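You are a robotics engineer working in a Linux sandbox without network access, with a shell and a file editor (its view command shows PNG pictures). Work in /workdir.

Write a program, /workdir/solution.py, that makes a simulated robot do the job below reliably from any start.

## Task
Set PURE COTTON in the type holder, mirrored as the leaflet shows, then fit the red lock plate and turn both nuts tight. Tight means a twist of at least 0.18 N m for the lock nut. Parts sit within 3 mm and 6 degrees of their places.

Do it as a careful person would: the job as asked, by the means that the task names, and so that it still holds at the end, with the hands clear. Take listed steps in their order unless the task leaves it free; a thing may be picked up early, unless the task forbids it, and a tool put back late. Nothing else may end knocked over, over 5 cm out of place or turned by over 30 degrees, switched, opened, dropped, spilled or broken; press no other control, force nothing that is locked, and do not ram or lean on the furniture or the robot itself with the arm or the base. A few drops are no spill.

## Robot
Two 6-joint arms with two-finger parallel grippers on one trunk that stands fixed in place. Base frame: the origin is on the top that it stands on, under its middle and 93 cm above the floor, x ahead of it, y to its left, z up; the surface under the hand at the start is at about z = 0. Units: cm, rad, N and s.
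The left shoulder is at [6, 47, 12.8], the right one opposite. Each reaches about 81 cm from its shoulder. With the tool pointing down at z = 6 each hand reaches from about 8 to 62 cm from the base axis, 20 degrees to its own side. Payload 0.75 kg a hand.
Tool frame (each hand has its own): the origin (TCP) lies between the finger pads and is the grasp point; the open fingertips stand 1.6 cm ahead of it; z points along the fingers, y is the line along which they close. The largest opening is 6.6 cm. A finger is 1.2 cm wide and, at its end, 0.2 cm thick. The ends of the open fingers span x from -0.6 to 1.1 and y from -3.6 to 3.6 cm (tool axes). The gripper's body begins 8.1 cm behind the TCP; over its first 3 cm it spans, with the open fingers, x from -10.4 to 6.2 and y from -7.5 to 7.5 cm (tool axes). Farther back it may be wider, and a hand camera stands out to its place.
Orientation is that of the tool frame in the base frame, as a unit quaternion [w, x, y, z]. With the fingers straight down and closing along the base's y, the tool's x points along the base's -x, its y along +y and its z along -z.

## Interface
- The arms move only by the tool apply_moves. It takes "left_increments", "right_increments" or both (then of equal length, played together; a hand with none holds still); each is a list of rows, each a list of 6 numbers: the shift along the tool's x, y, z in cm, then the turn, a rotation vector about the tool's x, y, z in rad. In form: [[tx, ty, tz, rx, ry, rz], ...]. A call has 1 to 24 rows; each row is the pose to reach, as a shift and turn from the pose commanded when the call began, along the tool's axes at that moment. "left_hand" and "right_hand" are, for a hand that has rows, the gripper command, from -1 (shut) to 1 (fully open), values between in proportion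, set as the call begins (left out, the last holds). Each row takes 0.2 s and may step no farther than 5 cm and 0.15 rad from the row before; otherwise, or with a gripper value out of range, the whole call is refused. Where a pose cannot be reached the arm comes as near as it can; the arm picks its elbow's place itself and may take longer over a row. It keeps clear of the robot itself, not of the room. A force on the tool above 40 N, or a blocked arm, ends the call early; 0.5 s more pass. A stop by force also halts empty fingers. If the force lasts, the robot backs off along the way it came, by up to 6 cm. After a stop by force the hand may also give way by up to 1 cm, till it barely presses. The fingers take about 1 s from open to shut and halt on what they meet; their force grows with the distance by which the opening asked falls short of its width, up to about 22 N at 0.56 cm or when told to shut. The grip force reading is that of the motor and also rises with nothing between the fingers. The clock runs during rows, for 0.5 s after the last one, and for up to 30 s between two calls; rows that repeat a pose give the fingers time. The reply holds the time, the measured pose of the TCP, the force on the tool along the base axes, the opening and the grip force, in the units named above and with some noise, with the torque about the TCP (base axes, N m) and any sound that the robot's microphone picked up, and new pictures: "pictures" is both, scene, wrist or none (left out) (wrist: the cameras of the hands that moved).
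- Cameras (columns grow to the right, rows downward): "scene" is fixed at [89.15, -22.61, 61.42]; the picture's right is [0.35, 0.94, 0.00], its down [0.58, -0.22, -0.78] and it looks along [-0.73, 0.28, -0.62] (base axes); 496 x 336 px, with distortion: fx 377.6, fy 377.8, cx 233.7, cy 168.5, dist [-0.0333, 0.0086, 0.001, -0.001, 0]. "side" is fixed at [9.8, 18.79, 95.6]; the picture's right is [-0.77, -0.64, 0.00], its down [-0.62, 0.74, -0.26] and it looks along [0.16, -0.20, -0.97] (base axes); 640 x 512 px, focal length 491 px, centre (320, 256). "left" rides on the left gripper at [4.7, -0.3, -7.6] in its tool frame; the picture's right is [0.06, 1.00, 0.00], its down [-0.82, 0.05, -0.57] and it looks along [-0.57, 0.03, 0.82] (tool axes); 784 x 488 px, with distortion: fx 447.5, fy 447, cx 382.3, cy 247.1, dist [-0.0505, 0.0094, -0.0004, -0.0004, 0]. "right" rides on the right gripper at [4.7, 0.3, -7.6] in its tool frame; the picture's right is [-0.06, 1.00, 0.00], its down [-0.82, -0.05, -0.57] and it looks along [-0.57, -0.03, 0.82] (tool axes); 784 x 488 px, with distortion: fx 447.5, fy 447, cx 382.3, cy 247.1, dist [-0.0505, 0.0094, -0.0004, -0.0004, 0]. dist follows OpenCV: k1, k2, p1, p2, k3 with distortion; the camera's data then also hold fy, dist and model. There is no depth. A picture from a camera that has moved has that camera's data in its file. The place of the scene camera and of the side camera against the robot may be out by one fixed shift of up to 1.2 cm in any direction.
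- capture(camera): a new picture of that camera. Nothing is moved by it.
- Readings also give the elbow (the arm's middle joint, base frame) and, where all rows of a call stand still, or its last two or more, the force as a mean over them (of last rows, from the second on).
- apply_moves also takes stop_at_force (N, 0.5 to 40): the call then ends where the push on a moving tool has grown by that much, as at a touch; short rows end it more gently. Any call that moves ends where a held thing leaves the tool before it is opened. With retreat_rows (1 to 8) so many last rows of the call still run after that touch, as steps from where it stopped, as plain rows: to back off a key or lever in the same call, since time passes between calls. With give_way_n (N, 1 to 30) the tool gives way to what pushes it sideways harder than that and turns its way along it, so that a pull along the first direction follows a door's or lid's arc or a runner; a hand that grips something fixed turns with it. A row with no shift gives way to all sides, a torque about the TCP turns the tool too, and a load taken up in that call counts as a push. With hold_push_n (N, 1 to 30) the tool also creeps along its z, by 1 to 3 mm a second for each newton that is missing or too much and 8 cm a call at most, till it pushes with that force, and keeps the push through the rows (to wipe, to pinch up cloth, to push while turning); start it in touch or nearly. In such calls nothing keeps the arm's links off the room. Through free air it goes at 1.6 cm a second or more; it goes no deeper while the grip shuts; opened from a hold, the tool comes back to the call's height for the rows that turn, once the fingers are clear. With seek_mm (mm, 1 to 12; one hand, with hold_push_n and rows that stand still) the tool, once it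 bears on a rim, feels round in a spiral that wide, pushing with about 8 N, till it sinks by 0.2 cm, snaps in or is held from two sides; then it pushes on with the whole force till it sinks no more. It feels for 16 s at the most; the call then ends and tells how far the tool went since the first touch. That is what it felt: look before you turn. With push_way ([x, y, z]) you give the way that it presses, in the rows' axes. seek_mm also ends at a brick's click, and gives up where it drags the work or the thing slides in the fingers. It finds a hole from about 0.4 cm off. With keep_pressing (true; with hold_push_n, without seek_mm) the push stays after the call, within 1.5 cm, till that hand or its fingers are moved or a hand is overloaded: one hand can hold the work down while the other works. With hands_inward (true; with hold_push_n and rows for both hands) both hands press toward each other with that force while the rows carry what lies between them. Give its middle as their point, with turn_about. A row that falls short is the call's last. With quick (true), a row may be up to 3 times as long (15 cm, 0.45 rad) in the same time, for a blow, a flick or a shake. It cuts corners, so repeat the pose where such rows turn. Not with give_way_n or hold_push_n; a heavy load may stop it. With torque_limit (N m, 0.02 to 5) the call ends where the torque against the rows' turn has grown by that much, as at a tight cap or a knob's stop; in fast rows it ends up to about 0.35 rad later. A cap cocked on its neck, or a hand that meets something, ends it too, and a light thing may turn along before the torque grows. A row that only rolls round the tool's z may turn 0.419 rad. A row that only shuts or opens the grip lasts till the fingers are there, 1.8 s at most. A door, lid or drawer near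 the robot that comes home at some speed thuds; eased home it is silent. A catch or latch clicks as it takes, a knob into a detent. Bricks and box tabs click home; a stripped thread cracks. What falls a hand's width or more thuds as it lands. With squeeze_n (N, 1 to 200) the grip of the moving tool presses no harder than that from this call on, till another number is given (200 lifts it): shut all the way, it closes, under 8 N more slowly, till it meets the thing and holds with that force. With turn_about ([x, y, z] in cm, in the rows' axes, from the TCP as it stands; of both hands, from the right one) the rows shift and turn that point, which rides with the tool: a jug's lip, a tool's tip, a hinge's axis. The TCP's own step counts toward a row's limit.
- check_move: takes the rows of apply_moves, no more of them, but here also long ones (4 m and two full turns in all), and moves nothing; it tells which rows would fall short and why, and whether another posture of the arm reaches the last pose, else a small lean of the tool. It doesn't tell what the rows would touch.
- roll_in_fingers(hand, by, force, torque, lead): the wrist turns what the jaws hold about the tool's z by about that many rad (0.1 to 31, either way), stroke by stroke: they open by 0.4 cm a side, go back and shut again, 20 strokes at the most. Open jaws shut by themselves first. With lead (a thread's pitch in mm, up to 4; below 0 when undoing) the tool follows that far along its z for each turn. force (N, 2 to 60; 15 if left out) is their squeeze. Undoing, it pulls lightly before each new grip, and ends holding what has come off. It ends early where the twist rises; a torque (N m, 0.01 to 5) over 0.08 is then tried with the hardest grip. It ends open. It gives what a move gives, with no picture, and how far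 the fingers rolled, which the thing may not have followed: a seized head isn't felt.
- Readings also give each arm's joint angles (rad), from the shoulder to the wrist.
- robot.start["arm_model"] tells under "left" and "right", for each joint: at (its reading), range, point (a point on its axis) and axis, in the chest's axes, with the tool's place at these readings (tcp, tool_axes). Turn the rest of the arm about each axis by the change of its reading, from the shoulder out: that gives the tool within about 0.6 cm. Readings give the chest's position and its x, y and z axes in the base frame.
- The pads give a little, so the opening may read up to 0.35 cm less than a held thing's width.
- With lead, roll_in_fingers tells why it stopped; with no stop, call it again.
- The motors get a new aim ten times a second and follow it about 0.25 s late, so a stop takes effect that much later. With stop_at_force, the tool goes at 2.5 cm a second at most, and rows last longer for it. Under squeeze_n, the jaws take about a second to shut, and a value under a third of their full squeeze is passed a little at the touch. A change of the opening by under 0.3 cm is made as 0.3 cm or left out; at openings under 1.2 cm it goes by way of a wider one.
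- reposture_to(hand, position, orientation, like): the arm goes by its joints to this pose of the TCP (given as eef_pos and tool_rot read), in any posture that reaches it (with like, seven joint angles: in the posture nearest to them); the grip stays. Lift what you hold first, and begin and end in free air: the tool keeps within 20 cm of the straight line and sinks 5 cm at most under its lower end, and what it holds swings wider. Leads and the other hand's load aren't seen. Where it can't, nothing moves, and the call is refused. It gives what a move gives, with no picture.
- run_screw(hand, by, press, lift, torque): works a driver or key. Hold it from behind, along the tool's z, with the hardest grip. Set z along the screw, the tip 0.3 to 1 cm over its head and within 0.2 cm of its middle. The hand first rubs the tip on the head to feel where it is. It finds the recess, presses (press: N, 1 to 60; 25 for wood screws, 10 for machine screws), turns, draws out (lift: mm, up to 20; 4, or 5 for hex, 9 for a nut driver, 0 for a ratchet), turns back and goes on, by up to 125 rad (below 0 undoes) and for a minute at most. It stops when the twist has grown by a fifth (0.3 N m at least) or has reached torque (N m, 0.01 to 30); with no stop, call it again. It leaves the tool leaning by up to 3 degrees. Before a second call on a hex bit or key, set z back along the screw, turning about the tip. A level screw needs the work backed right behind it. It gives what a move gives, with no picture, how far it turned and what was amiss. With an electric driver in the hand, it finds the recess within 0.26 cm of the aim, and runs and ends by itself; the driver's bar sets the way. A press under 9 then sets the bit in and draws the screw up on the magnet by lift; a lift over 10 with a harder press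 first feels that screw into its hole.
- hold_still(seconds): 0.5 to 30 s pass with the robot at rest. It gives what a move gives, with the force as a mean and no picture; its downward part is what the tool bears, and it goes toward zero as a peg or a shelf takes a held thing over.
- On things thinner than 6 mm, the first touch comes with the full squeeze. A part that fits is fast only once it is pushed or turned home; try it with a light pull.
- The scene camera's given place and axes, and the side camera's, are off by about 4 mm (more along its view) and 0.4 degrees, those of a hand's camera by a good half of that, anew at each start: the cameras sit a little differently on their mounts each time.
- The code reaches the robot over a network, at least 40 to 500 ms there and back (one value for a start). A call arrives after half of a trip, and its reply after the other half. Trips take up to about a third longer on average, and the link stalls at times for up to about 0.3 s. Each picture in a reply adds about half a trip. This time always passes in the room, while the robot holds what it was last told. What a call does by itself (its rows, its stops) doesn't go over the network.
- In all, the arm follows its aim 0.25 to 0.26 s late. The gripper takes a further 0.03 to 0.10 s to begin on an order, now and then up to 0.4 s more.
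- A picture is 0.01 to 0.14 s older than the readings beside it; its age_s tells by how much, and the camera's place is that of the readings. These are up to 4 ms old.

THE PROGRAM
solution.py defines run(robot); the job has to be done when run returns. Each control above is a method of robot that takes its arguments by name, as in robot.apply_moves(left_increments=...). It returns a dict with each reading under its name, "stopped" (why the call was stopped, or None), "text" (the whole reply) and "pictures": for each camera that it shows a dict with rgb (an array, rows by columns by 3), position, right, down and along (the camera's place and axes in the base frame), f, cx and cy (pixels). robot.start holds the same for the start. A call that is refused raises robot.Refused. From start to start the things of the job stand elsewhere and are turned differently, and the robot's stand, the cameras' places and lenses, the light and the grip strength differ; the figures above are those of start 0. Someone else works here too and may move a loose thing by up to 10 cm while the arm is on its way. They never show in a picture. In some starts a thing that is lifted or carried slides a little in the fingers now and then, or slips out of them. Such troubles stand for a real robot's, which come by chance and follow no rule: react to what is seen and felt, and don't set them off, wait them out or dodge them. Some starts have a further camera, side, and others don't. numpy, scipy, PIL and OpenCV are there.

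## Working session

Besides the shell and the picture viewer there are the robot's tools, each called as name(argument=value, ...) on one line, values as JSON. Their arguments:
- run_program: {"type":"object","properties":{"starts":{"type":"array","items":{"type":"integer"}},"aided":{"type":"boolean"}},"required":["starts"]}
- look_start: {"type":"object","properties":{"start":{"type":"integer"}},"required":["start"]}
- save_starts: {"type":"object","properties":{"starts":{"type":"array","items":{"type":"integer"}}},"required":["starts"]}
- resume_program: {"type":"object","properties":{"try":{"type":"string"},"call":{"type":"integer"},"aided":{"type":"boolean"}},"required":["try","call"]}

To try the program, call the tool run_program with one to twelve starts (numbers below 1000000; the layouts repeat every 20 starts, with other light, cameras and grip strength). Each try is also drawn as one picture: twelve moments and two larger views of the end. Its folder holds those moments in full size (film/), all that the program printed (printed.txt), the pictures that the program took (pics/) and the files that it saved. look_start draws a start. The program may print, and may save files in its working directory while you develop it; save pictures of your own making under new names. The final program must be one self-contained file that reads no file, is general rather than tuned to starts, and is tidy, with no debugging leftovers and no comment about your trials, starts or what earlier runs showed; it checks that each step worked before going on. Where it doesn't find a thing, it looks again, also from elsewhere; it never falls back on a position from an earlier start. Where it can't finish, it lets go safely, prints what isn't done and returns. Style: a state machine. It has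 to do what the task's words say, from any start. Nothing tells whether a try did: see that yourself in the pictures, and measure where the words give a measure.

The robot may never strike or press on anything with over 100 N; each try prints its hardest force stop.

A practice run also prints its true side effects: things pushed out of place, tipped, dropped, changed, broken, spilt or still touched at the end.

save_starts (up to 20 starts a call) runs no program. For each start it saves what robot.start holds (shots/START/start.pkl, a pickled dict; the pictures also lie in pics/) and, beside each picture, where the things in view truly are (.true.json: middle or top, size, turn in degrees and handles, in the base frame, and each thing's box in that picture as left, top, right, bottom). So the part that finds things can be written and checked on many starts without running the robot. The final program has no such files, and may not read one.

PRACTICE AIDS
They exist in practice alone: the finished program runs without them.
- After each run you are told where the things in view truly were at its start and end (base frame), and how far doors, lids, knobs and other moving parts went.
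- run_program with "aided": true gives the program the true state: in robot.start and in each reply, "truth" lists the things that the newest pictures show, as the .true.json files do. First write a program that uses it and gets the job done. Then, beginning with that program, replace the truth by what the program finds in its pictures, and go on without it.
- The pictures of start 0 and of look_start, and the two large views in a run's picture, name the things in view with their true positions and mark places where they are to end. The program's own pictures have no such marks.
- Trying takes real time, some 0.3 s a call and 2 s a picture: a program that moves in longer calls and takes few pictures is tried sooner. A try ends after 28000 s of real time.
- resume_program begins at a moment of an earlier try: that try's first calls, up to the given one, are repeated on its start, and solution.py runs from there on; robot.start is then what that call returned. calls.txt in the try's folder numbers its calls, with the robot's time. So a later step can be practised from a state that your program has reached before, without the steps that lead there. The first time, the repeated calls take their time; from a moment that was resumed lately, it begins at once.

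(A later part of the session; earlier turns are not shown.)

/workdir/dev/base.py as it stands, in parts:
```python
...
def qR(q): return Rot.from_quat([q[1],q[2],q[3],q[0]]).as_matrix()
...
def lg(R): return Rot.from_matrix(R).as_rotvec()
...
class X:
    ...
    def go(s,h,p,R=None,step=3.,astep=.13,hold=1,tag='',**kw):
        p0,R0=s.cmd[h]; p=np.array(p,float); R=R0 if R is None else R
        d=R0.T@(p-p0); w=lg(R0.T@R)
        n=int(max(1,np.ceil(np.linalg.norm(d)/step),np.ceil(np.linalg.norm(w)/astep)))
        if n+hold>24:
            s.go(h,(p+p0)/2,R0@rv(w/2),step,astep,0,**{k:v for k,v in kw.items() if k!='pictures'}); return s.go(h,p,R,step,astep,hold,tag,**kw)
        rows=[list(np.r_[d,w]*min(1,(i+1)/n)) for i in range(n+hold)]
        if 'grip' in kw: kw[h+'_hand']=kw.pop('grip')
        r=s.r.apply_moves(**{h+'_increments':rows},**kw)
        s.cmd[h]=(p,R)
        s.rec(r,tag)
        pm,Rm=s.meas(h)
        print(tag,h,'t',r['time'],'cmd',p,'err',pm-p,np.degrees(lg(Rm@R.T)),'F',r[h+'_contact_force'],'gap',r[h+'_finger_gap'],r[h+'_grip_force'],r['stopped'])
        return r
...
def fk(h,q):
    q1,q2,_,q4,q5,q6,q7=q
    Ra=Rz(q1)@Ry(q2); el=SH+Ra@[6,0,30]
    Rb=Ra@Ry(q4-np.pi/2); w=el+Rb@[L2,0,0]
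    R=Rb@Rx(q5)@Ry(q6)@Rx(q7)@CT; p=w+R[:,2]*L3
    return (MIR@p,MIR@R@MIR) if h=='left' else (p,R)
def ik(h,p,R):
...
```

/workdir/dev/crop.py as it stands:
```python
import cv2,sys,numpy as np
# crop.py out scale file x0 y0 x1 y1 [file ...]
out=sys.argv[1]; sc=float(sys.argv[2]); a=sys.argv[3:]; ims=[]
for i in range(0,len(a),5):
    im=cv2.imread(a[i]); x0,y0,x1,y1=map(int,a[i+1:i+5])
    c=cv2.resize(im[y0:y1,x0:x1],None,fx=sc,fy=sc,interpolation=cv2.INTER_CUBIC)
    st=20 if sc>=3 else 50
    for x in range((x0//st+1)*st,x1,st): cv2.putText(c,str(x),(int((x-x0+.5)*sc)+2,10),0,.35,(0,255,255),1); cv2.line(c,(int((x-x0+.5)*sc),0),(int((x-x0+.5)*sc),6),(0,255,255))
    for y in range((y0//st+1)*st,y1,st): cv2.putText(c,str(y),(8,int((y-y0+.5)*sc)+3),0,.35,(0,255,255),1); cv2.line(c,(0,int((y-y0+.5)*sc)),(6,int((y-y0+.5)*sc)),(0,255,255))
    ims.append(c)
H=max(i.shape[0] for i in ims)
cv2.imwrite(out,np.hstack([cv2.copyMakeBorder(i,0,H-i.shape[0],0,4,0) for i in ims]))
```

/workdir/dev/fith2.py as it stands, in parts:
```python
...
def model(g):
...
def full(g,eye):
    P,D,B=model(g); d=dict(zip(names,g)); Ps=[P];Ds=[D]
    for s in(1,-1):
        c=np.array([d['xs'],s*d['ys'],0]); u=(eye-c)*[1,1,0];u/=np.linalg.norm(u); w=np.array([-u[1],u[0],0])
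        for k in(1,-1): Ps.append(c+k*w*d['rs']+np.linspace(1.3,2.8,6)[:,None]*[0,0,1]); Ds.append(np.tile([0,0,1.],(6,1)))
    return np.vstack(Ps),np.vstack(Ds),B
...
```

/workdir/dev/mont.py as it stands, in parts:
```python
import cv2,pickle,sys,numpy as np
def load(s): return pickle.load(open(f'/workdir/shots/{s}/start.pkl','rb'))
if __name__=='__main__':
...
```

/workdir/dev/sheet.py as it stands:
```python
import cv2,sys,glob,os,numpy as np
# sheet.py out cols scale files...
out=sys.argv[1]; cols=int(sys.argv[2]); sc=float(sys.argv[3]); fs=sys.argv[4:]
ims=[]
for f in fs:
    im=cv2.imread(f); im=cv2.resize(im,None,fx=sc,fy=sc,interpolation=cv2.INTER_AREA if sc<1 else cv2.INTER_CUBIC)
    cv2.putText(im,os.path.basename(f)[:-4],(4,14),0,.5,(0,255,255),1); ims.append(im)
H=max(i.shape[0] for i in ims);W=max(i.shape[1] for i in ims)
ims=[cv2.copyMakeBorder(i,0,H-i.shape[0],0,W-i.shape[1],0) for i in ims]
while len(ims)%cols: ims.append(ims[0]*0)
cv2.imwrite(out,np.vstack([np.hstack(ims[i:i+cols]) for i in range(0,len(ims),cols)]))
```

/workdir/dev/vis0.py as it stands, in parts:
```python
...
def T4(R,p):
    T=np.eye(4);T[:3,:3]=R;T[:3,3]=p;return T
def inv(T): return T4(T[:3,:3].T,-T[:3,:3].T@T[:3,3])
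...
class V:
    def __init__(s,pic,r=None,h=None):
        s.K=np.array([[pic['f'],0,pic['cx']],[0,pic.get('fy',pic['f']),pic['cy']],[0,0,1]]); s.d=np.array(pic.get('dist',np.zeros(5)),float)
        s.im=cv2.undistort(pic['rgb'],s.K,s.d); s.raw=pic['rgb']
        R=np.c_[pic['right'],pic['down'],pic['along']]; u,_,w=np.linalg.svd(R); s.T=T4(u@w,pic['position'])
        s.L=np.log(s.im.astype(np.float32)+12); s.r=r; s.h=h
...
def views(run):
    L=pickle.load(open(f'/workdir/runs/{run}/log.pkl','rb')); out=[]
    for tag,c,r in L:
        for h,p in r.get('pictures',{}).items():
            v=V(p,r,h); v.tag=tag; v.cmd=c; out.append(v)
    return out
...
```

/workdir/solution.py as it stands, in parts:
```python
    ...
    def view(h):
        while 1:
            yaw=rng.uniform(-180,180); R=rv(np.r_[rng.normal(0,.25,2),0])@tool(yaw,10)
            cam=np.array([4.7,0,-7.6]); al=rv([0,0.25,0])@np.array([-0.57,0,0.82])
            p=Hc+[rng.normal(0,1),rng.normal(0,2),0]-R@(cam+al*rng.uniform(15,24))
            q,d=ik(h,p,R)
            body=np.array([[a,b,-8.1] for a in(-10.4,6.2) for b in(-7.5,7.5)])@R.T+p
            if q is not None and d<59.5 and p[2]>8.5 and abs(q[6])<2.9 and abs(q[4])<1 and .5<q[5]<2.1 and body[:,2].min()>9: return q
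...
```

```bash
cd /workdir; cat > dev/t3.py <<'E'
from vis0 import *
L=pickle.load(open('/workdir/runs/004_start1/log.pkl','rb'))
for h,o in(('right',0),('left',1)):
  S=[(c,r) for t,c,r in L if t=='step6'][o*20:o*20+20]
  for c,r in S[::1 if o else 2]: print(h,r['time'],np.array(r[h+'_eef_pos'])-c[h][0], ((ik(h,*c[h])[0]-r[h+'_joint angles'])*1000).round(),r[h+'_contact_force'])
print('idle left')
for t,c,r in L[2:150:15]: h='left'; print(r['time'],np.array(r[h+'_eef_pos'])-c[h][0],((ik(h,*c[h])[0]-r[h+'_joint angles'])*1000).round(),r[h+'_contact_force'])
vs=views('004_start1')
for v in vs[:4]+vs[40:44]:
    h=v.h;d=v.r; Tt=T4(qR(d[h+'_tool_rot']),d[h+'_eef_pos']); C=inv(Tt)@v.T; p,R=fk(h,d[h+'_joint angles']); C2=inv(T4(R,p))@v.T
    print(h,C[:3,3],np.degrees(lg(C[:3,:3])),C2[:3,3],np.degrees(lg(C2[:3,:3])))
f=[v for v in vs if v.tag=='fing' and v.h=='left']; print([v.r['left_finger_gap'] for v in f])
cv2.imwrite('../view/a.png',np.vstack([np.hstack([(255*(v.im[:,:,::-1]/255.)**.6).astype(np.uint8) for v in f[i:i+2]]) for i in (0,2,4)]))
E
cd dev; python3 t3.py
```

```text
right 214.0 [ 0.07  0.11 -0.3 ] [ -1. -17.   0.  21.   1.  -5.   5.] [-3.1, -5.1, -2.1]
right 216.2 [ 0.07  0.11 -0.28] [ -1. -17.   0.  23.   1.  -7.   1.] [-4.8, -6.6, -2.4]
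right 218.4 [ 0.07  0.14 -0.25] [ -1. -17.   0.  23.   1.  -7.   2.] [-4.5, -7.0, -2.1]
right 220.6 [ 0.08  0.08 -0.22] [ -1. -20.   0.  30.   1. -14.  -2.] [-11.2, -17.8, -5.3]
right 222.8 [ 0.08  0.09 -0.18] [ -1. -18.   0.  30.   2. -14. -10.] [-6.9, -11.8, -3.9]
right 225.0 [-0.01  0.04 -0.21] [ -1. -20.   0.  30.   1. -17.  -6.] [-10.6, -15.9, -5.3]
right 227.2 [-0.02  0.04 -0.17] [  1. -18.   0.  28.  -1. -15.  -4.] [-0.5, 1.1, 0.9]
right 229.4 [ 0.05  0.07 -0.53] [  1. -13.   0.   7.  -1.   2.  -1.] [9.9, 16.2, 4.7]
right 231.5 [ 0.04  0.05 -0.12] [  1. -18.   0.  30.  -1. -15.   0.] [1.7, 2.2, 2.4]
right 233.7 [ 0.04  0.04 -0.15] [  1. -17.   0.  28.  -1. -14.   3.] [5.7, 9.2, 4.4]
left 479.2 [ 0.07 -0.05 -0.42] [ -1. -16.   0.  17.   1.  -8.   3.] [-6.2, 10.5, -4.9]
left 480.3 [ 0.07 -0.06 -0.4 ] [ -1. -16.   0.  17.   1.  -8.   7.] [-6.5, 9.4, -3.9]
left 481.4 [ 0.06 -0.04 -0.45] [ -1. -16.   0.  15.   1.  -8.   7.] [7.1, -12.3, 3.5]
left 482.4 [ 0.06 -0.04 -0.43] [ -1. -16.   0.  15.   1.  -8.   8.] [-10.2, 13.5, -4.1]
left 483.5 [ 0.06 -0.04 -0.42] [ -1. -16.   0.  17.   1.  -8.   8.] [5.0, -7.0, 2.2]
left 484.6 [ 0.06 -0.03 -0.42] [  1. -16.   0.  17.   1.  -8.   4.] [5.0, -7.4, 1.6]
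left 485.7 [ 0.09 -0.04 -0.29] [  1. -16.   0.  20.   1. -11.  -0.] [-10.7, 14.5, -4.6]
left 486.8 [ 0.09 -0.05 -0.26] [  1. -16.   0.  22.   1. -11.  -4.] [-9.4, 12.7, -4.7]
left 487.9 [ 0.1  -0.05 -0.26] [  1. -16.   0.  22.   1. -11.  -3.] [4.2, -7.9, 3.3]
left 489.0 [ 0.1  -0.05 -0.27] [  1. -16.   0.  22.   1. -11.  -7.] [3.6, -6.0, 2.4]
left 490.1 [ 0.05 -0.01 -0.38] [  1. -16.   0.  17.   1. -11.  -5.] [8.4, -11.4, 5.1]
left 491.2 [ 0.04  0.   -0.39] [  1. -16.   0.  17.   1. -11.  -9.] [7.5, -10.1, 3.9]
left 492.3 [ 0.06 -0.01 -0.12] [  1. -16.   0.  25.   1. -16.  -6.] [-9.3, 13.0, -4.2]
left 493.4 [ 0.07 -0.02 -0.12] [  1. -16.   0.  25.   1. -16.  -2.] [-5.2, 8.5, -1.8]
left 494.8 [ 0.08 -0.01 -0.24] [  1. -16.   0.  22.   1. -15.  -6.] [7.4, -9.9, 3.7]
left 495.9 [ 0.05  0.02 -0.33] [  1. -16.   0.  18.   1. -13.  -2.] [-4.2, 7.0, -2.1]
left 497.0 [ 0.06  0.01 -0.32] [  1. -16.   0.  20.   1. -13.   2.] [-4.5, 5.8, -2.4]
left 498.1 [ 0.06  0.   -0.31] [  1. -16.   0.  20.   1. -13.   3.] [-5.3, 9.0, -2.6]
left 499.2 [ 0.06  0.   -0.29] [  1. -16.   0.  20.   1. -13.   7.] [-6.0, 7.3, -2.0]
left 500.3 [ 0.07 -0.01 -0.28] [  1. -16.   0.  20.  -1. -13.   6.] [0.7, -0.9, 0.6]
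idle left
11.7 [-0.01 -0.04  0.01] [ 3. -7.  0.  5. -3. -6.  5.] [3.3, -4.9, 2.1]
54.5 [-0.06  0.04  0.13] [ 5.  2.  0.  3. -5. -4.  7.] [0.4, -1.3, -0.1]
101.7 [-0.04  0.06  0.21] [ 5.  3.  0.  3. -5. -4.  7.] [0.5, -0.5, 0.6]
118.3 [-0.05  0.06  0.22] [ 5.  5.  0.  3. -5. -4.  7.] [0.9, -0.6, -0.8]
135.3 [-0.05  0.06  0.23] [ 5.  5.  0.  3. -5. -4.  7.] [0.3, -0.3, -0.7]
152.0 [-0.05  0.06  0.24] [ 5.  5.  0.  3. -5. -4.  7.] [0.1, -0.9, 0.1]
168.9 [-0.05  0.06  0.24] [ 5.  5.  0.  3. -5. -4.  7.] [0.0, 0.1, -0.5]
185.5 [-0.05  0.06  0.24] [ 5.  5.  0.  3. -5. -4.  8.] [-0.2, 0.2, -0.6]
201.9 [-0.05  0.06  0.24] [ 5.  5.  0.  3. -5. -4.  8.] [-0.3, -0.5, -0.2]
218.4 [-0.05  0.06  0.24] [ 5.  5.  0.  3. -5. -4.  8.] [0.5, 0.7, 0.2]
right [ 4.71  0.25 -7.48] [-26.92 -28.65  90.23] [ 4.68  0.29 -7.48] [-26.93 -28.72  90.26]
right [ 4.67  0.29 -7.5 ] [-26.94 -28.61  90.17] [ 4.64  0.33 -7.51] [-26.98 -28.73  90.3 ]
right [ 4.69  0.3  -7.5 ] [-26.96 -28.62  90.2 ] [ 4.71  0.32 -7.52] [-26.96 -28.67  90.34]
right [ 4.69  0.27 -7.53] [-26.88 -28.52  90.22] [ 4.66  0.26 -7.52] [-26.92 -28.69  90.21]
left [ 4.66 -0.17 -7.65] [-28.18 -26.56  83.59] [ 4.59 -0.15 -7.67] [-28.17 -26.63  83.65]
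left [ 4.6  -0.29 -7.65] [-27.99 -26.6   83.66] [ 4.59 -0.32 -7.69] [-28.11 -26.54  83.56]
left [ 4.78 -0.24 -7.69] [-28.18 -26.47  83.69] [ 4.76 -0.29 -7.73] [-28.18 -26.44  83.62]
left [ 4.67 -0.24 -7.69] [-28.16 -26.55  83.68] [ 4.65 -0.27 -7.67] [-28.09 -26.57  83.63]
[6.61, 5.02, 3.31, 2.2, 1.29, 0.0]
```

View /workdir/view/a.png

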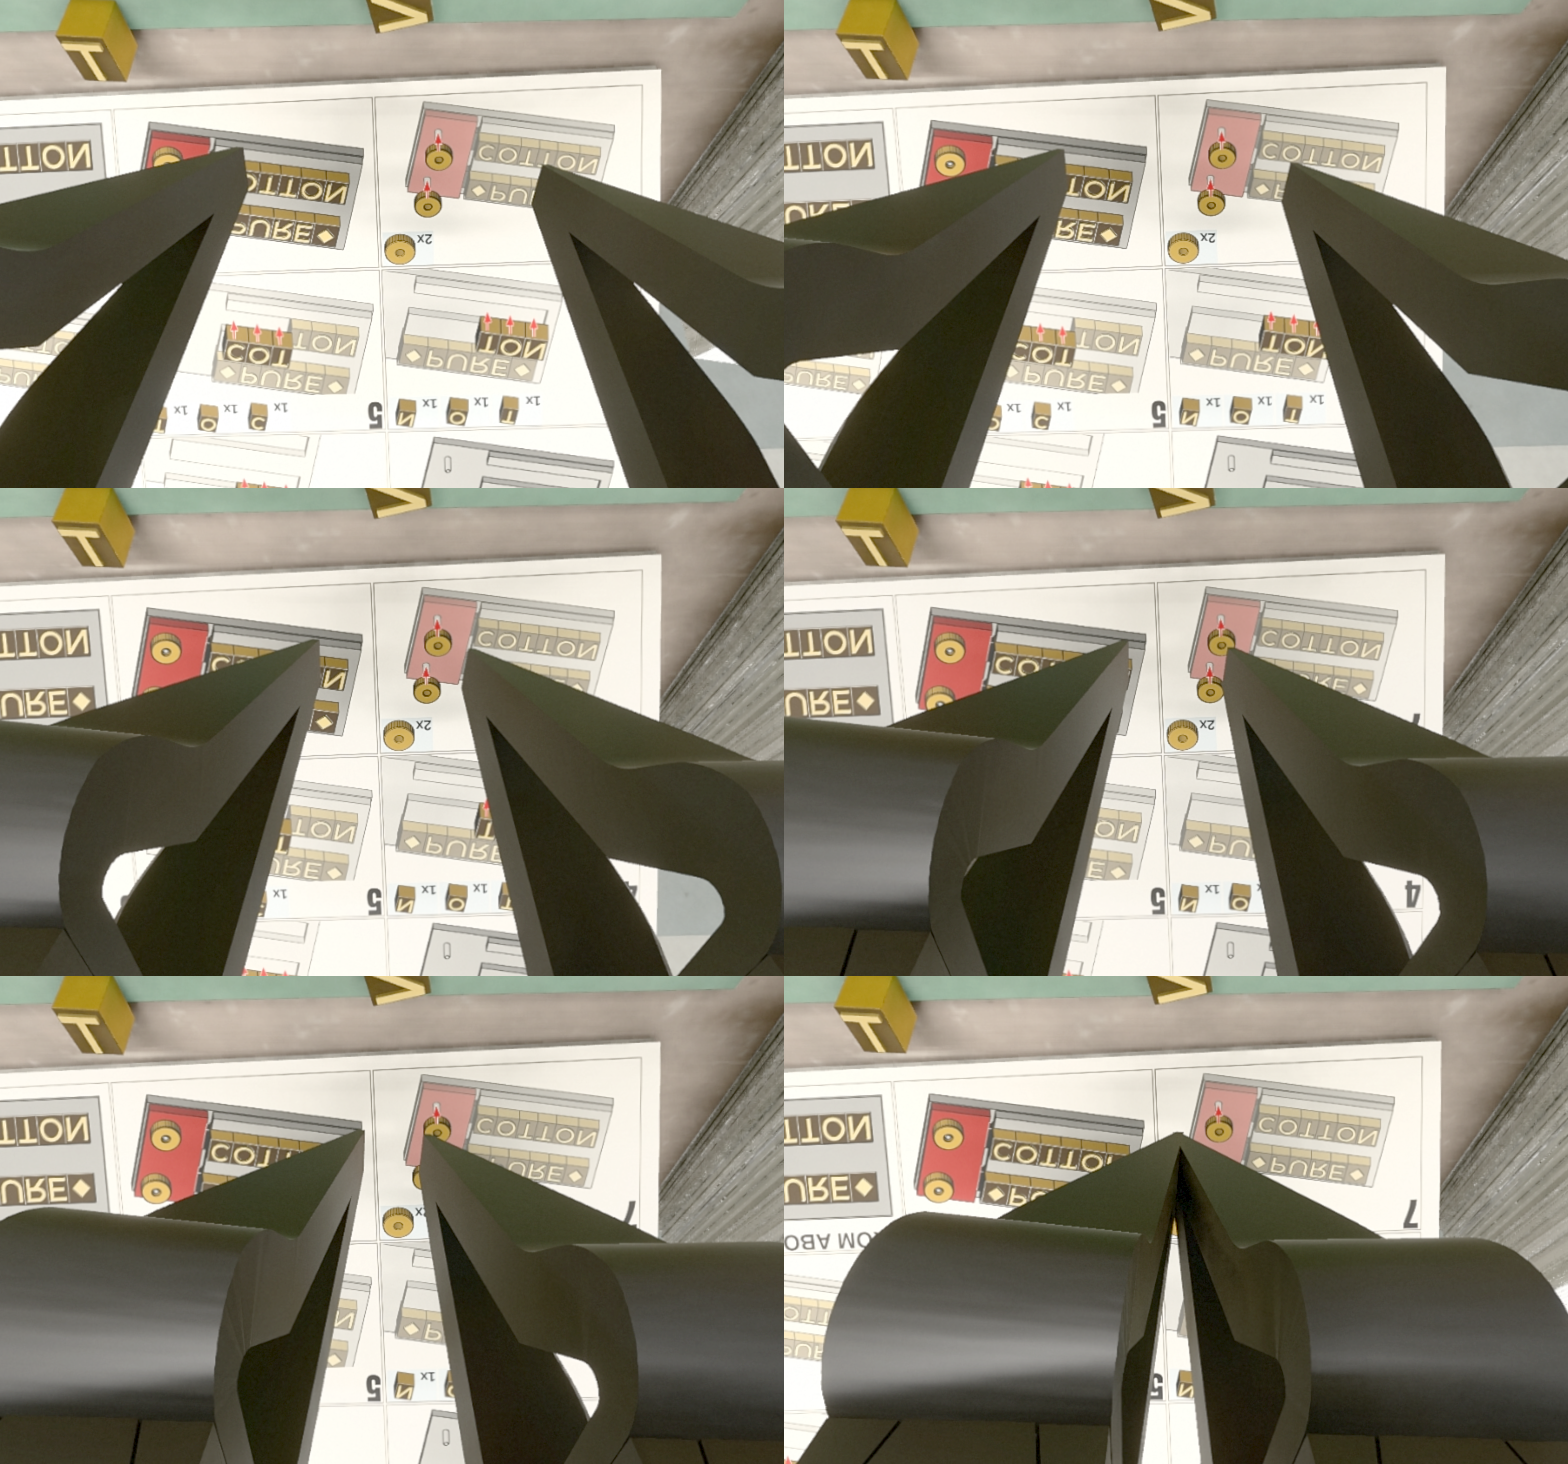

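```bash
cd /workdir
mkdir -p src; cat > src/a_geom.py <<'E'
"""Set PURE COTTON in the type holder, fit the lock plate and tighten both nuts.

Lengths are in cm and angles in rad. A pose is a 4x4 matrix. The arms' readings are corrected by a
model that is fitted to pictures of the holder; every grasp and every fit is guided by the hand's camera.
"""
import itertools

import cv2
import numpy as np
from scipy.spatial.transform import Rotation

X, Y, Z = np.eye(3)
DEG = np.pi / 180


# ---------------------------------------------------------------- geometry

def rot(vector):
    return cv2.Rodrigues(np.asarray(vector, float))[0]


def rotvec(matrix):
    return Rotation.from_matrix(matrix).as_rotvec()


def pose(rotation=np.eye(3), position=(0, 0, 0)):
    out = np.eye(4)
    out[:3, :3] = rotation
    out[:3, 3] = position
    return out


def shift(x, y, z):
    return pose(position=(x, y, z))


def flat_pose(x, y, z, yaw):
    return pose(rot(Z * yaw), (x, y, z))


def inv(T):
    return pose(T[:3, :3].T, -T[:3, :3].T @ T[:3, 3])


def apply(T, points):
    return np.asarray(points, float) @ T[:3, :3].T + T[:3, 3]


def twist_to_pose(twist):
    return pose(rot(twist[3:]), twist[:3])


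def pose_to_twist(T):
    return np.r_[T[:3, 3], rotvec(T[:3, :3])]


def yaw_of(T):
    return np.arctan2(T[1, 0], T[0, 0])


def tilt_of(T):
    return np.arccos(np.clip(T[2, 2], -1, 1))


def unit(vector):
    return vector / (np.linalg.norm(vector, axis=-1, keepdims=True) + 1e-12)


def norm(vector):
    return np.linalg.norm(vector, axis=-1)


def wrap(angle, period=2 * np.pi):
    return (angle + period / 2) % period - period / 2


def turn_between(a, b):
    """The shortest rotation that takes direction a to direction b."""
    axis = np.cross(a, b)
    return rot(unit(axis) * np.arctan2(norm(axis), np.dot(a, b)))


def corners(low, high):
    return np.array(list(itertools.product(*zip(low, high))), float)


def box_distance(points, low, high):
    """Signed distance of points from an axis-aligned box."""
    d = np.maximum(np.asarray(low) - points, points - np.asarray(high))
    return norm(np.maximum(d, 0)) + np.minimum(d.max(-1), 0)


E
cat > src/c_vision.py <<'E'
# ---------------------------------------------------------------- pictures and edge fitting

class View:
    """One undistorted picture. `pose` is the camera's (axes: right, down, along) in the base frame."""

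    def __init__(self, picture):
        self.K = np.array([[picture['f'], 0, picture['cx']], [0, picture.get('fy', picture['f']), picture['cy']], [0, 0, 1.]])
        self.focal = np.array([self.K[0, 0], self.K[1, 1]])
        self.rgb = cv2.undistort(np.ascontiguousarray(picture['rgb']), self.K, np.array(picture.get('dist', np.zeros(5)), float))
        self.size = np.array(self.rgb.shape[1::-1])
        u, _, vt = np.linalg.svd(np.c_[picture['right'], picture['down'], picture['along']])
        self.pose = pose(u @ vt, picture['position'])
        self.tone = np.sqrt(self.rgb.astype(np.float32) + 12)
        self.clear = np.zeros(self.rgb.shape[:2], np.uint8)
        self.clear[4:-4, 4:-4] = 1
        self._strength = None

    def pixels(self, in_camera):
        return in_camera[..., :2] / np.maximum(in_camera[..., 2:], 0.3) * self.focal + self.K[:2, 2]

    def project(self, points):
        return self.pixels(apply(inv(self.pose), points))

    def on_plane(self, pixels, z):
        rays = (np.atleast_2d(pixels) - self.K[:2, 2]) / self.focal
        rays = np.c_[rays, np.ones(len(rays))] @ self.pose[:3, :3].T
        return self.pose[:3, 3] + rays * ((z - self.pose[2, 3]) / np.minimum(rays[:, 2:], -1e-3))

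    def sample(self, image, pixels):
        grid = np.asarray(pixels, np.float32).reshape(-1, pixels.shape[-2], 2)
        out = cv2.remap(image, grid, None, cv2.INTER_LINEAR, borderMode=cv2.BORDER_REPLICATE)
        return out.reshape(pixels.shape[:-1] + image.shape[2:])

    def sees(self, pixels):
        at = np.clip(np.round(pixels), 0, self.size - 1).astype(int)
        return self.clear[at[..., 1], at[..., 0]] > 0

    def hide(self, in_camera, margin=4):
        hull = cv2.convexHull(np.clip(self.pixels(in_camera), -5000, 5000).astype(np.int32))
        cv2.fillConvexPoly(self.clear, hull, 0)
        cv2.polylines(self.clear, [hull], True, 0, 2 * margin)

    def edge_maps(self):
        """Half-size maps of how much like an edge each spot is, for eight directions of the edge's normal."""
        if self._strength is None:
            small = cv2.pyrDown(self.tone)
            gx, gy = cv2.Sobel(small, cv2.CV_32F, 1, 0) / 8, cv2.Sobel(small, cv2.CV_32F, 0, 1) / 8
            maps = []
            for angle in np.arange(8) * np.pi / 8:
                c, s = np.float32(np.cos(angle)), np.float32(np.sin(angle))
                g = np.maximum(norm(gx * c + gy * s) - 0.7 * norm(gy * c - gx * s), 0)
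                maps.append(cv2.GaussianBlur(cv2.dilate(g / (g + 0.35), np.ones((2, 2))), (0, 0), 1.2))
            self._strength = np.array(maps)
        return self._strength

    def find_edges(self, pixels, normals, reach):
        """Offset along each normal to the likeliest edge within reach, and that edge's strength."""
        steps = np.arange(-reach - 1.5, reach + 1.51, 0.5)
        line = pixels[:, None] + steps[:, None] * normals[:, None]
        side = np.c_[-normals[:, 1], normals[:, 0]][:, None]
        profile = sum(self.sample(self.tone, line + k * side) for k in (-1.5, 0, 1.5)) / 3
        slope = norm(profile[:, 4:] - profile[:, :-4])
        steps = steps[3:-3]
        before, here, after = slope[:, :-2], slope[:, 1:-1], slope[:, 2:]
        peaks = here * ((here >= after) & (here > before))
        best = (np.sqrt(peaks) * np.exp(-0.5 * (steps / (0.8 * reach)) ** 2)).argmax(1)
        at = np.arange(len(best)), best
        fine = 0.25 * (before[at] - after[at]) / np.minimum(before[at] - 2 * here[at] + after[at], -1e-6)
        return steps[best] + np.clip(fine, -0.5, 0.5), peaks[at]


class Body:
    """A shape at a pose, with how far (shift and turn along its own axes) a fit may move it.

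    The pose is in the base frame, or in the camera's frame if the body is held.
    """

    def __init__(self, shape, T, spread=None, held=False):
        self.shape, self.pose, self.held = shape, T.copy(), held
        self.spread = np.maximum(np.zeros(6) if spread is None else spread, 1e-5)
        self.score, self.count, self.error = 0., 0, np.zeros(6)

    def in_camera(self, camera):
        return self.pose if self.held else inv(camera) @ self.pose


def blocked(eye, points, boxes):
    rays = points - eye
    rays = np.where(abs(rays) < 1e-9, 1e-9, rays)
    out = np.zeros(len(points), bool)
    for low, high in boxes:
        a, b = (np.add(low, 0.015) - eye) / rays, (np.subtract(high, 0.015) - eye) / rays
        out |= np.maximum(np.minimum(a, b).max(1), 0) < np.minimum(np.maximum(a, b).min(1), 1)
    return out


def visible_edges(view, camera, body, others):
    """The body's edge points that the camera can see: own coordinates, pixels and picture normals."""
    T = body.in_camera(camera)
    eye = inv(T)[:3, 3]
    points, tangents = body.shape.outline(eye)
    seen = apply(T, points)
    pixels = view.pixels(seen)
    along = view.pixels(seen + 0.01 * tangents @ T[:3, :3].T) - pixels
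    good = (seen[:, 2] > 2) & view.sees(pixels) & (norm(along) * seen[:, 2] > 0.002 * view.focal[0])
    good &= ~blocked(eye, points, body.shape.boxes)
    for other in others:
        if other is not body and good.any():
            back = inv(other.in_camera(camera))
            good[good] = ~blocked(back[:3, 3], apply(back, seen[good]), other.shape.cover)
    along = unit(along[good])
    return points[good], pixels[good], np.c_[along[:, 1], -along[:, 0]]


def fit(view, bodies, camera_spread=None, reaches=(6, 4, 3, 2), camera=None, cover=()):
    """Move the bodies and the camera so that the model's edges lie on the picture's.

    Sets each body's pose, score (share of its edges found) and error; returns the camera's pose and
    the information matrix of that pose which the picture gave.
    """
    camera = view.pose if camera is None else camera
    spreads = [np.full(6, 1e-5) if camera_spread is None else camera_spread] + [b.spread for b in bodies]
    prior = np.diag(np.concatenate(spreads) ** -2.)
    moved = np.zeros(len(prior))
    info = np.zeros_like(prior)
    everything = list(bodies) + list(cover)
    for reach in reaches:
        matches = []
        for body in bodies:
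            points, pixels, normals = visible_edges(view, camera, body, everything)
            body.count = len(points)
            offset, strength = view.find_edges(pixels, normals, reach) if len(points) else (np.zeros(0), np.zeros(0))
            weight = np.clip((strength - 0.2) / 0.5, 0, 1)
            matches.append((points, pixels + offset[:, None] * normals, normals, weight))
        for _ in range(3):
            info[:] = 0
            pull = np.zeros(len(prior))
            for k, (body, (points, targets, normals, weight)) in enumerate(zip(bodies, matches)):
                T = body.in_camera(camera)
                seen = apply(T, points)
                miss = ((view.pixels(seen) - targets) * normals).sum(1)
                slope = normals * view.focal / seen[:, 2:]
                slope = np.c_[slope, -(slope * seen[:, :2]).sum(1) / seen[:, 2]]
                own = slope @ T[:3, :3]
                J = np.c_[-slope, -np.cross(seen, slope), own, np.cross(points, own)]
                if body.held:
                    J[:, :6] = 0
                scale = max(0.6, reach / 4)
                w = weight / (1 + (miss / scale) ** 2) / (3 * scale) ** 2
                at = np.r_[:6, 6 * k + 6:6 * k + 12]
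                info[np.ix_(at, at)] += J.T @ (J * w[:, None])
                pull[at] += J.T @ (w * miss)
                body.score = float((weight * np.exp(-0.5 * (miss / 1.1) ** 2)).sum() / max(len(points), 8))
            step = -np.linalg.solve(info + prior, pull + prior @ moved)
            moved += step
            camera = camera @ twist_to_pose(step[:6])
            for k, body in enumerate(bodies):
                body.pose = body.pose @ twist_to_pose(step[6 * k + 6:6 * k + 12])
    covariance = np.linalg.inv(info + prior)
    for k, body in enumerate(bodies):
        body.error = np.sqrt(np.diag(covariance))[6 * k + 6:6 * k + 12]
    return camera, np.linalg.inv(covariance[:6, :6]) - prior[:6, :6]


def best_shifts(view, pixels, normals, reach, rolls=(0,), keep=3):
    """The rolls (about the picture's centre) and shifts that put most of these edge points on edges."""
    maps = view.edge_maps()
    steps = np.arange(-(reach // 3), reach // 3 + 1) * 3.
    grid = np.stack(np.meshgrid(steps, steps), -1).reshape(-1, 2)
    found = []
    for roll in rolls:
        turn = rot(Z * roll)[:2, :2]
        bins = np.round((np.arctan2(normals[:, 1], normals[:, 0]) + roll) / (np.pi / 8)).astype(int) % 8
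        moved = (pixels - view.K[:2, 2]) @ turn.T + view.K[:2, 2] + grid[:, None]
        at = np.clip(np.round(moved / 2), 0, np.array(maps.shape[:0:-1]) - 1).astype(int)
        score = np.where(view.sees(moved), maps[bins, at[..., 1], at[..., 0]], 0.15).mean(1)
        table = score.reshape(len(steps), -1).astype(np.float32)
        for i in np.flatnonzero(table == cv2.dilate(table, np.ones((3, 3)))):
            found.append((score[i], roll, grid[i]))
    return sorted(found, key=lambda f: -f[0])[:keep]


def camera_guesses(view, bodies, reach, rolls=(0,), keep=3, cover=()):
    """Camera poses, turned a little from the view's, under which the bodies' edges meet the picture's."""
    edges = [visible_edges(view, view.pose, body, list(bodies) + list(cover)) for body in bodies]
    pixels, normals = np.vstack([e[1] for e in edges]), np.vstack([e[2] for e in edges])
    if len(pixels) < 8:
        return [view.pose]
    every = max(1, len(pixels) // 200)
    middle = pixels.mean(0) - view.K[:2, 2]
    out = []
    for _, roll, by in best_shifts(view, pixels[::every], normals[::every], reach, rolls, keep):
        rolled = rot(Z * roll)[:2, :2] @ middle
        turn = turn_between(unit(np.r_[rolled / view.focal, 1]), unit(np.r_[(rolled + by) / view.focal, 1]))
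        out.append(view.pose @ pose((turn @ rot(Z * roll)).T))
    return out


E
cat > src/b_shapes.py <<'E'
# ---------------------------------------------------------------- the parts and the hand

class Shape:
    """Edge points with their directions, solid boxes that hide them, and upright round posts."""

    def __init__(self, lines=(), boxes=(), rings=(), posts=(), cover=None, spacing=0.25):
        self.boxes, self.posts = list(boxes), list(posts)
        self.cover = self.boxes if cover is None else cover
        points, tangents = [np.zeros((0, 3))], [np.zeros((0, 3))]
        for a, b in lines:
            a, b = np.array(a, float), np.array(b, float)
            count = max(1, int(round(norm(b - a) / spacing)))
            points.append(a + np.outer((np.arange(count) + 0.7) / (count + 0.4), b - a))
            tangents.append(np.tile(unit(b - a), (count, 1)))
        for centre, radius, count in rings:
            angles = np.arange(count) * 2 * np.pi / count
            points.append(centre + radius * np.c_[np.cos(angles), np.sin(angles), 0 * angles])
            tangents.append(np.c_[-np.sin(angles), np.cos(angles), 0 * angles])
        self.points, self.tangents = np.vstack(points), np.vstack(tangents)

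    def outline(self, eye):
        points, tangents = [self.points], [self.tangents]
        for x, y, radius, low, high in self.posts:
            to_eye = (eye - (x, y, 0)) * (1, 1, 0)
            if norm(to_eye) > 1.3 * radius:
                angle = np.arccos(radius / norm(to_eye))
                for side in (-1, 1):
                    foot = (x, y, 0) + rot(Z * side * angle) @ unit(to_eye) * radius
                    points.append(foot + np.outer(np.linspace(low, high, 6), Z))
                    tangents.append(np.tile(Z, (6, 1)))
        return np.vstack(points), np.vstack(tangents)


def box_lines(low, high):
    points = corners(low, high)
    return [(a, b) for a, b in itertools.combinations(points, 2) if (a != b).sum() == 1]


def holder_shape(length=8.9, width=4.63, floor=0.91, rail=1.82, wall=1.79, wall_x=-8.04, rail_end=3.29, outer=4.52,
                 inner=3.45, divider=1.07, stud_x=7.2, stud_y=2.83, stud_radius=0.29):
    lines = [((length, -width, z), (length, width, z)) for z in (0, floor)]
    lines += [((-length, -width, z), (-length, width, z)) for z in (0, wall)]
    lines += [((rail_end, -divider, z), (rail_end, divider, z)) for z in (floor, rail)]
    boxes = [((-length, -width, 0), (length, width, floor)), ((-length, -width, 0), (wall_x, width, wall)),
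             ((wall_x, -divider, 0), (rail_end, divider, rail)),
             ((wall_x, inner, 0), (rail_end, outer, rail)), ((wall_x, -outer, 0), (rail_end, -inner, rail))]
    for s in (1, -1):
        lines += [((-length, s * width, 0), (length, s * width, 0)), ((rail_end, s * width, floor), (length, s * width, floor)),
                  ((wall_x, s * outer, rail), (rail_end, s * outer, rail)), ((-length, s * width, wall), (wall_x, s * width, wall)),
                  ((length, s * width, 0), (length, s * width, floor)), ((-length, s * width, 0), (-length, s * width, wall))]
        lines += [((wall_x, s * y, z), (rail_end, s * y, z)) for y in (inner, divider) for z in (floor, rail)]
        lines += [((rail_end, s * y, floor), (rail_end, s * y, rail)) for y in (inner, divider)]
        lines += [((rail_end, s * inner, z), (rail_end, s * outer, z)) for z in (floor, rail)]
        lines += [((wall_x, s * divider, z), (wall_x, s * inner, z)) for z in (floor, wall)]
    return Shape(lines, boxes, posts=[(stud_x, s * stud_y, stud_radius, floor + 0.5, 2.85) for s in (1, -1)], spacing=0.35)


HOLDER = holder_shape()


E
cat > dev/lib.py <<'E'
import glob,pickle,sys,time
exec(''.join(open(f).read() for f in sorted(glob.glob('/workdir/src/*.py'))))
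np.set_printoptions(precision=2,suppress=True,linewidth=170)
def load(s): return pickle.load(open(f'/workdir/shots/{s}/start.pkl','rb'))
def views(run):
    L=pickle.load(open(f'/workdir/runs/{run}/log.pkl','rb'))
    for tag,c,r in L:
        for h,p in r.get('pictures',{}).items():
            v=View(p); v.tag=tag; v.cmd=c; v.r=r; v.h=h; yield v
def draw(v,cam,bodies,im=None,col=(0,0,255),sc=1):
    if im is None: im=cv2.resize(v.rgb[:,:,::-1],None,fx=sc,fy=sc,interpolation=cv2.INTER_CUBIC)
    for b in bodies:
        for p in visible_edges(v,cam,b,bodies)[1]:
            p=(p+.5)*sc-.5; cv2.circle(im,(int(p[0]*16),int(p[1]*16)),16,col,-1,cv2.LINE_AA,4)
    return im
def sheet(ims,cols,out='a',sc=1):
    ims=[cv2.resize(i,None,fx=sc,fy=sc,interpolation=cv2.INTER_AREA) for i in ims]
    H=max(i.shape[0] for i in ims);W=max(i.shape[1] for i in ims)
    ims=[cv2.copyMakeBorder(i,0,H-i.shape[0],0,W-i.shape[1],0) for i in ims]
    while len(ims)%cols: ims.append(ims[0]*0)
    cv2.imwrite(f'/workdir/view/{out}.png',np.vstack([np.hstack(ims[i:i+cols]) for i in range(0,len(ims),cols)]))
def label(im,t,at=(4,14)):
    im=np.ascontiguousarray(im); cv2.putText(im,str(t),at,0,.5,(0,255,255),1); return im
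E
cat > dev/cal1.py <<'E'
from lib import *
H=flat_pose(34,.6,1.12,-np.pi/2); out=[]; ims=[]
for v in views('004_start1'):
    if v.tag!='cal': continue
    cv2.fillPoly(v.clear,[np.array([(0,200),(250,140),(262,200),(180,488),(0,488)]),np.array([(784,210),(530,140),(520,200),(615,488),(784,488)])],0)
    t=time.time(); best=None
    for g in camera_guesses(v,[Body(HOLDER,H)],66,np.arange(-7,8,1.5)*DEG,6):
        b=Body(HOLDER,H); cam,info=fit(v,[b],np.array([1,1,1,.06,.06,.06]),(10,7,5,3,2,2),g)
        if best is None or b.score>best[0]: best=(b.score,cam,info,b.count)
    out.append((v.h,v.r,v.pose,v.cmd)+best); print(v.h[0],round(best[0],2),best[3],pose_to_twist(inv(v.pose)@best[1])*[1,1,1,57.3,57.3,57.3],round(time.time()-t,2)) if len(out)%4==0 else 0
    ims.append((best[0],label(draw(v,best[1],[Body(HOLDER,H)]),round(best[0],2))))
for o in out: o[1].pop('pictures')
pickle.dump(out,open('cal1.pkl','wb'))
ims.sort(key=lambda a:a[0]); sheet([i[1] for i in ims[:6]],3,sc=.66)
E
cd dev; python3 cal1.py
```

```text
r 0.92 228 [ 0.12  0.17 -0.57 -1.74 -5.68  1.7 ] 0.3
r 0.84 276 [ 0.08  0.37 -0.49 -0.16 -5.74  0.75] 0.38
r 0.88 420 [ 0.18  0.43 -0.44 -2.31 -4.56  1.81] 0.46
r 0.79 409 [ 0.57  0.22 -0.55 -1.84 -0.01  4.68] 0.42
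r 0.73 407 [ 0.49 -0.04 -0.57 -3.2  -0.36  4.18] 0.28
r 0.79 412 [ 0.12 -0.16 -1.08  1.91  0.89  4.27] 0.28
r 0.4 250 [-0.31 -0.36  0.69  1.61 -2.47  3.2 ] 0.28
l 0.86 277 [ 0.1  -0.05 -0.19  0.66 -2.26  2.93] 0.32
l 0.87 282 [ 0.03 -0.2  -0.16  0.64 -1.52  3.39] 0.37
l 0.87 320 [-0.06  0.02  0.07 -0.17 -0.67  2.52] 0.41
l 0.83 406 [ 0.44 -0.24 -0.19 -0.6  -1.47  3.57] 0.44
l 0.86 300 [ 0.22 -0.29 -0.15 -0.54 -3.03  2.44] 0.33
l 0.85 347 [ 0.04 -0.35 -0.09 -1.35 -2.17  2.31] 0.38
l 0.89 404 [ 0.1  -0.26 -0.11 -0.86 -2.61  2.18] 0.28
l 0.81 286 [ 0.24 -0.36 -0.13 -0.33 -3.    2.34] 0.31
```

View /workdir/view/a.png

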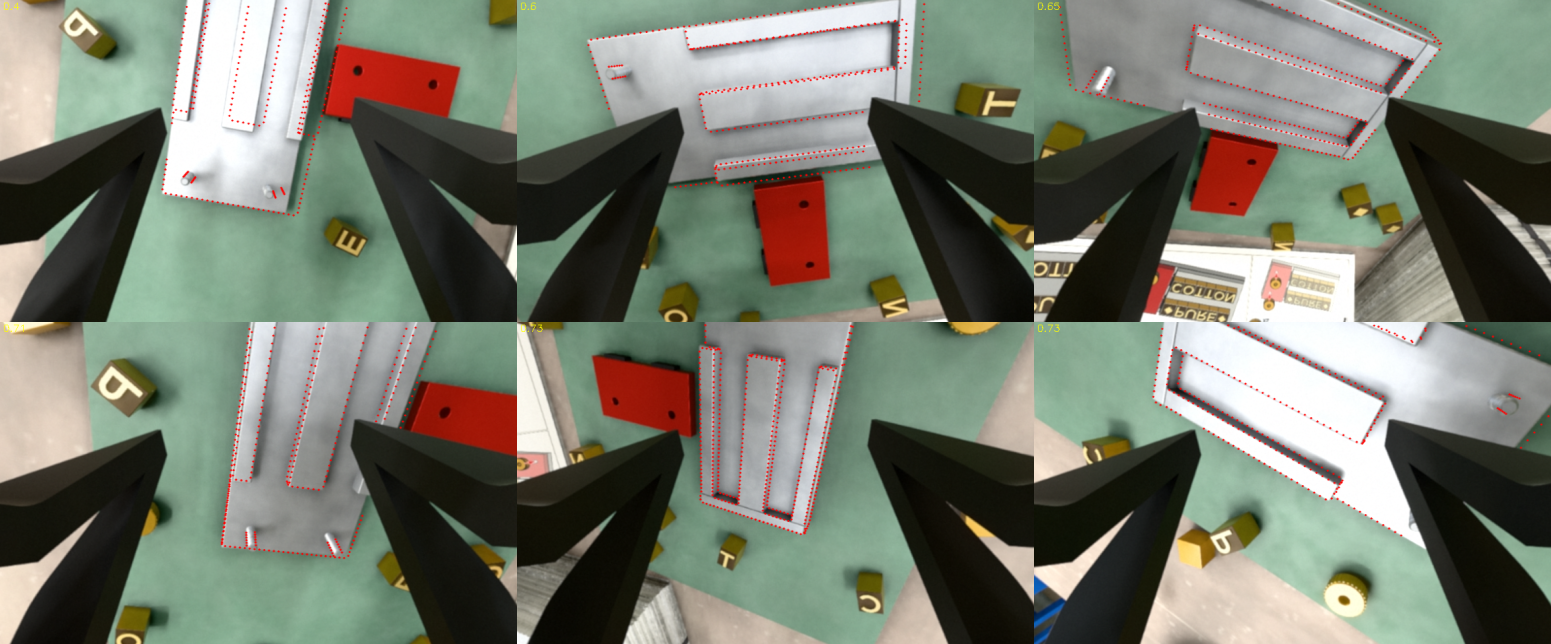

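```bash
cd /workdir/dev; cat > cal2.py <<'E'
from lib import *
import base
from scipy.optimize import least_squares
D=pickle.load(open('cal1.pkl','rb'))
J=[0,1,3,4,5,6]
for h in('right','left'):
    S=[d for d in D if d[0]==h and d[4]>.7]
    def FK(q):
        qq=np.zeros(7);qq[J]=q; p,R=base.fk(h,qq); return pose(R,p)
    def IK(T): return base.ik(h,T[:3,3],T[:3,:3])[0][J]
    Q=np.array([np.array(d[1][h+'_joint angles'])[J] for d in S])
    Tt=[pose(base.qR(d[1][h+'_tool_rot']),d[1][h+'_eef_pos']) for d in S]
    M=inv(Tt[0])@S[0][2]; M=M@twist_to_pose(np.mean([pose_to_twist(inv(M)@inv(t)@d[2]) for t,d in zip(Tt,S)],0))
    def run(name,n,model,show=False):
        def res(x):
            return np.concatenate([pose_to_twist(inv(model(x[6:],q,t))@d[5]@inv(M@twist_to_pose(x[:6])))*[1,1,1,15,15,15] for q,t,d in zip(Q,Tt,S)]+[x*.02,x[3:6]*5])
        s=least_squares(res,np.zeros(6+n)); r=s.fun[:6*len(S)].reshape(-1,6)/[1,1,1,15,15,15]
        print(h,name,'rms',r.std(0)*[1,1,1,57.3,57.3,57.3],'mount',s.x[:6]*[1,1,1,57.3,57.3,57.3],'par',s.x[6:].round(3).tolist())
        return s,r
    run('none',0,lambda x,q,t:t)
    s,r=run('offs',6,lambda x,q,t:FK(q+x))
    s2,r2=run('offs+base',9,lambda x,q,t:shift(*x[6:9])@FK(q+x[:6]))
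    s3,r3=run('offs+tcp',12,lambda x,q,t:shift(*x[6:9])@FK(q+x[:6])@pose(rot(x[9:12])))
    run('offs+gain',15,lambda x,q,t:shift(*x[6:9])@FK(q+x[:6]+x[9:15]*(q-Q.mean(0))))
    run('baserot',9,lambda x,q,t:pose(rot(x[3:6])@t[:3,:3]@rot(x[6:9]),t[:3,3]+x[:3]))
    if h=='right':
      for q,t,d in list(zip(Q,Tt,S))[::2]:
        Tr=d[5]@inv(M@twist_to_pose(s2.x[:6])); print(q,(Tr[:3,3]-t[:3,3]),rotvec(Tr[:3,:3]@t[:3,:3].T)/DEG,((IK(shift(*-s2.x[12:15])@Tr)-q)*1000).round())
E
python3 cal2.py
```

```text
right none rms [0.53 0.57 0.12 2.83 2.36 0.66] mount [ 0.27  0.24 -0.69 -0.65 -2.51  3.17] par []
right offs rms [0.1  0.11 0.12 0.6  0.4  0.29] mount [-0.16  0.11 -0.59  0.14 -0.28 -0.2 ] par [-0.006, -0.019, 0.025, 0.056, -0.042, 0.05]
right offs+base rms [0.08 0.08 0.1  0.55 0.43 0.22] mount [-0.12  0.01 -0.44  0.04 -0.37 -0.26] par [-0.022, 0.003, -0.002, 0.057, -0.037, 0.035, -1.003, -0.072, 0.438]
right offs+tcp rms [0.08 0.08 0.1  0.55 0.43 0.22] mount [-0.18  0.   -0.44  0.   -0.   -0.  ] par [-0.022, 0.003, -0.002, 0.057, -0.037, 0.018, -1.005, -0.071, 0.439, 0.008, 0.001, 0.017]
right offs+gain rms [0.08 0.09 0.1  0.51 0.38 0.2 ] mount [-0.1  -0.16 -0.15  0.15 -0.44 -0.31] par [-0.024, 0.016, -0.017, 0.059, -0.034, 0.033, -1.236, -0.342, 0.962, -0.004, 0.006, 0.012, -0.014, -0.003, 0.001]
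right baserot rms [0.17 0.18 0.26 0.61 0.76 0.62] mount [-0.1   0.27 -0.93 -0.   -0.    0.  ] par [-0.372, 0.648, -0.06, 0.06, 0.039, -0.077, 0.013, -0.003, -0.013]
[ 1.2   0.52  1.04 -0.32  1.35 -2.81] [-0.73  0.51  0.18] [ 4.06  2.13 -2.55] [-20.  -5.  13.  51. -50.  43.]
[ 1.06  0.48  1.2  -0.05  1.14 -1.94] [-0.48  0.49  0.52] [ 3.68  2.23 -3.29] [-22.   4.  -2.  56. -36.  34.]
[ 1.07  0.48  1.31 -0.06  1.13 -1.83] [-0.52  0.56  0.48] [ 3.38  2.08 -3.69] [-20.   6.  -7.  54. -32.  35.]
[ 0.62  0.31  1.61  0.6   1.14 -1.63] [0.21 0.14 0.9 ] [ 2.32  0.6  -4.87] [-21.  -2.   2.  46. -40.  34.]
[ 1.02  0.21  1.61 -0.05  0.85 -2.16] [-0.41  0.46  0.77] [ 3.51  2.25 -3.71] [-19.   6. -11.  51. -25.  38.]
[ 1.    0.38  1.34 -0.05  1.23 -0.95] [-0.55  0.55  0.5 ] [ 3.57  1.72 -3.52] [-20.   3.  -4.  53. -35.  37.]
[ 1.15  0.47  1.31 -0.3   1.08 -1.09] [-0.67  0.44  0.27] [ 3.91  2.69 -3.03] [-23.   1.  -1.  61. -37.  31.]
[ 1.05  0.44  1.11 -0.15  1.55 -1.23] [-0.61  0.6   0.33] [ 3.33  1.75 -2.82] [-22.   7. -11.  55. -27.  32.]
[0.74 0.5  1.26 0.38 1.47 0.21] [-0.2   0.56  0.65] [ 2.8   0.78 -4.53] [-20.   1.   3.  52. -42.  38.]
[ 1.11  0.66  0.84 -0.09  1.69  0.39] [-0.71  0.6   0.23] [ 3.67  1.82 -3.18] [-21.  -4.  13.  58. -48.  41.]
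[1.06 0.79 0.71 0.04 1.65 0.01] [-0.59  0.56  0.3 ] [ 3.78  1.81 -3.31] [-22. -11.  26.  60. -59.  36.]
[ 1.15  0.66  0.81 -0.13  1.74  1.11] [-0.79  0.56  0.12] [ 3.91  1.49 -2.86] [-19. -17.  33.  54. -66.  42.]
[0.71 0.56 1.2  0.65 1.34 1.55] [0.15 0.42 0.92] [ 2.35  1.29 -4.59] [-17.  -0.  -0.  46. -43.  36.]
[0.87 0.6  1.15 0.32 1.33 1.83] [-0.17  0.59  0.65] [ 3.09  1.37 -4.55] [-21.   3.   1.  53. -43.  37.]
left none rms [0.12 0.12 0.1  0.72 0.71 0.36] mount [ 0.1  -0.14 -0.1  -0.05 -2.12  2.66] par []
left offs rms [0.06 0.07 0.06 0.28 0.27 0.18] mount [-0.21 -0.07 -0.2   0.01 -0.12 -0.08] par [0.006, -0.002, 0.007, -0.017, -0.011, -0.048]
left offs+base rms [0.06 0.07 0.06 0.28 0.27 0.17] mount [-0.22 -0.1  -0.15  0.01 -0.12 -0.08] par [0.005, 0.0, 0.008, -0.017, -0.013, -0.049, -0.061, 0.014, 0.171]
left offs+tcp rms [0.06 0.07 0.06 0.28 0.27 0.17] mount [-0.24 -0.1  -0.15  0.   -0.   -0.  ] par [0.005, 0.0, 0.008, -0.017, -0.013, -0.025, -0.061, 0.014, 0.171, 0.003, 0.0, 0.024]
left offs+gain rms [0.06 0.07 0.06 0.28 0.26 0.18] mount [-0.22 -0.1  -0.15  0.02 -0.12 -0.08] par [0.005, 0.005, 0.003, -0.017, -0.013, -0.049, -0.123, 0.101, 0.267, -0.002, 0.001, 0.002, 0.001, -0.001, -0.0]
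left baserot rms [0.09 0.09 0.11 0.32 0.29 0.28] mount [-0.2  -0.   -0.32  0.   -0.   -0.  ] par [0.054, -0.107, -0.256, 0.006, -0.018, -0.015, 0.003, 0.001, 0.042]
```

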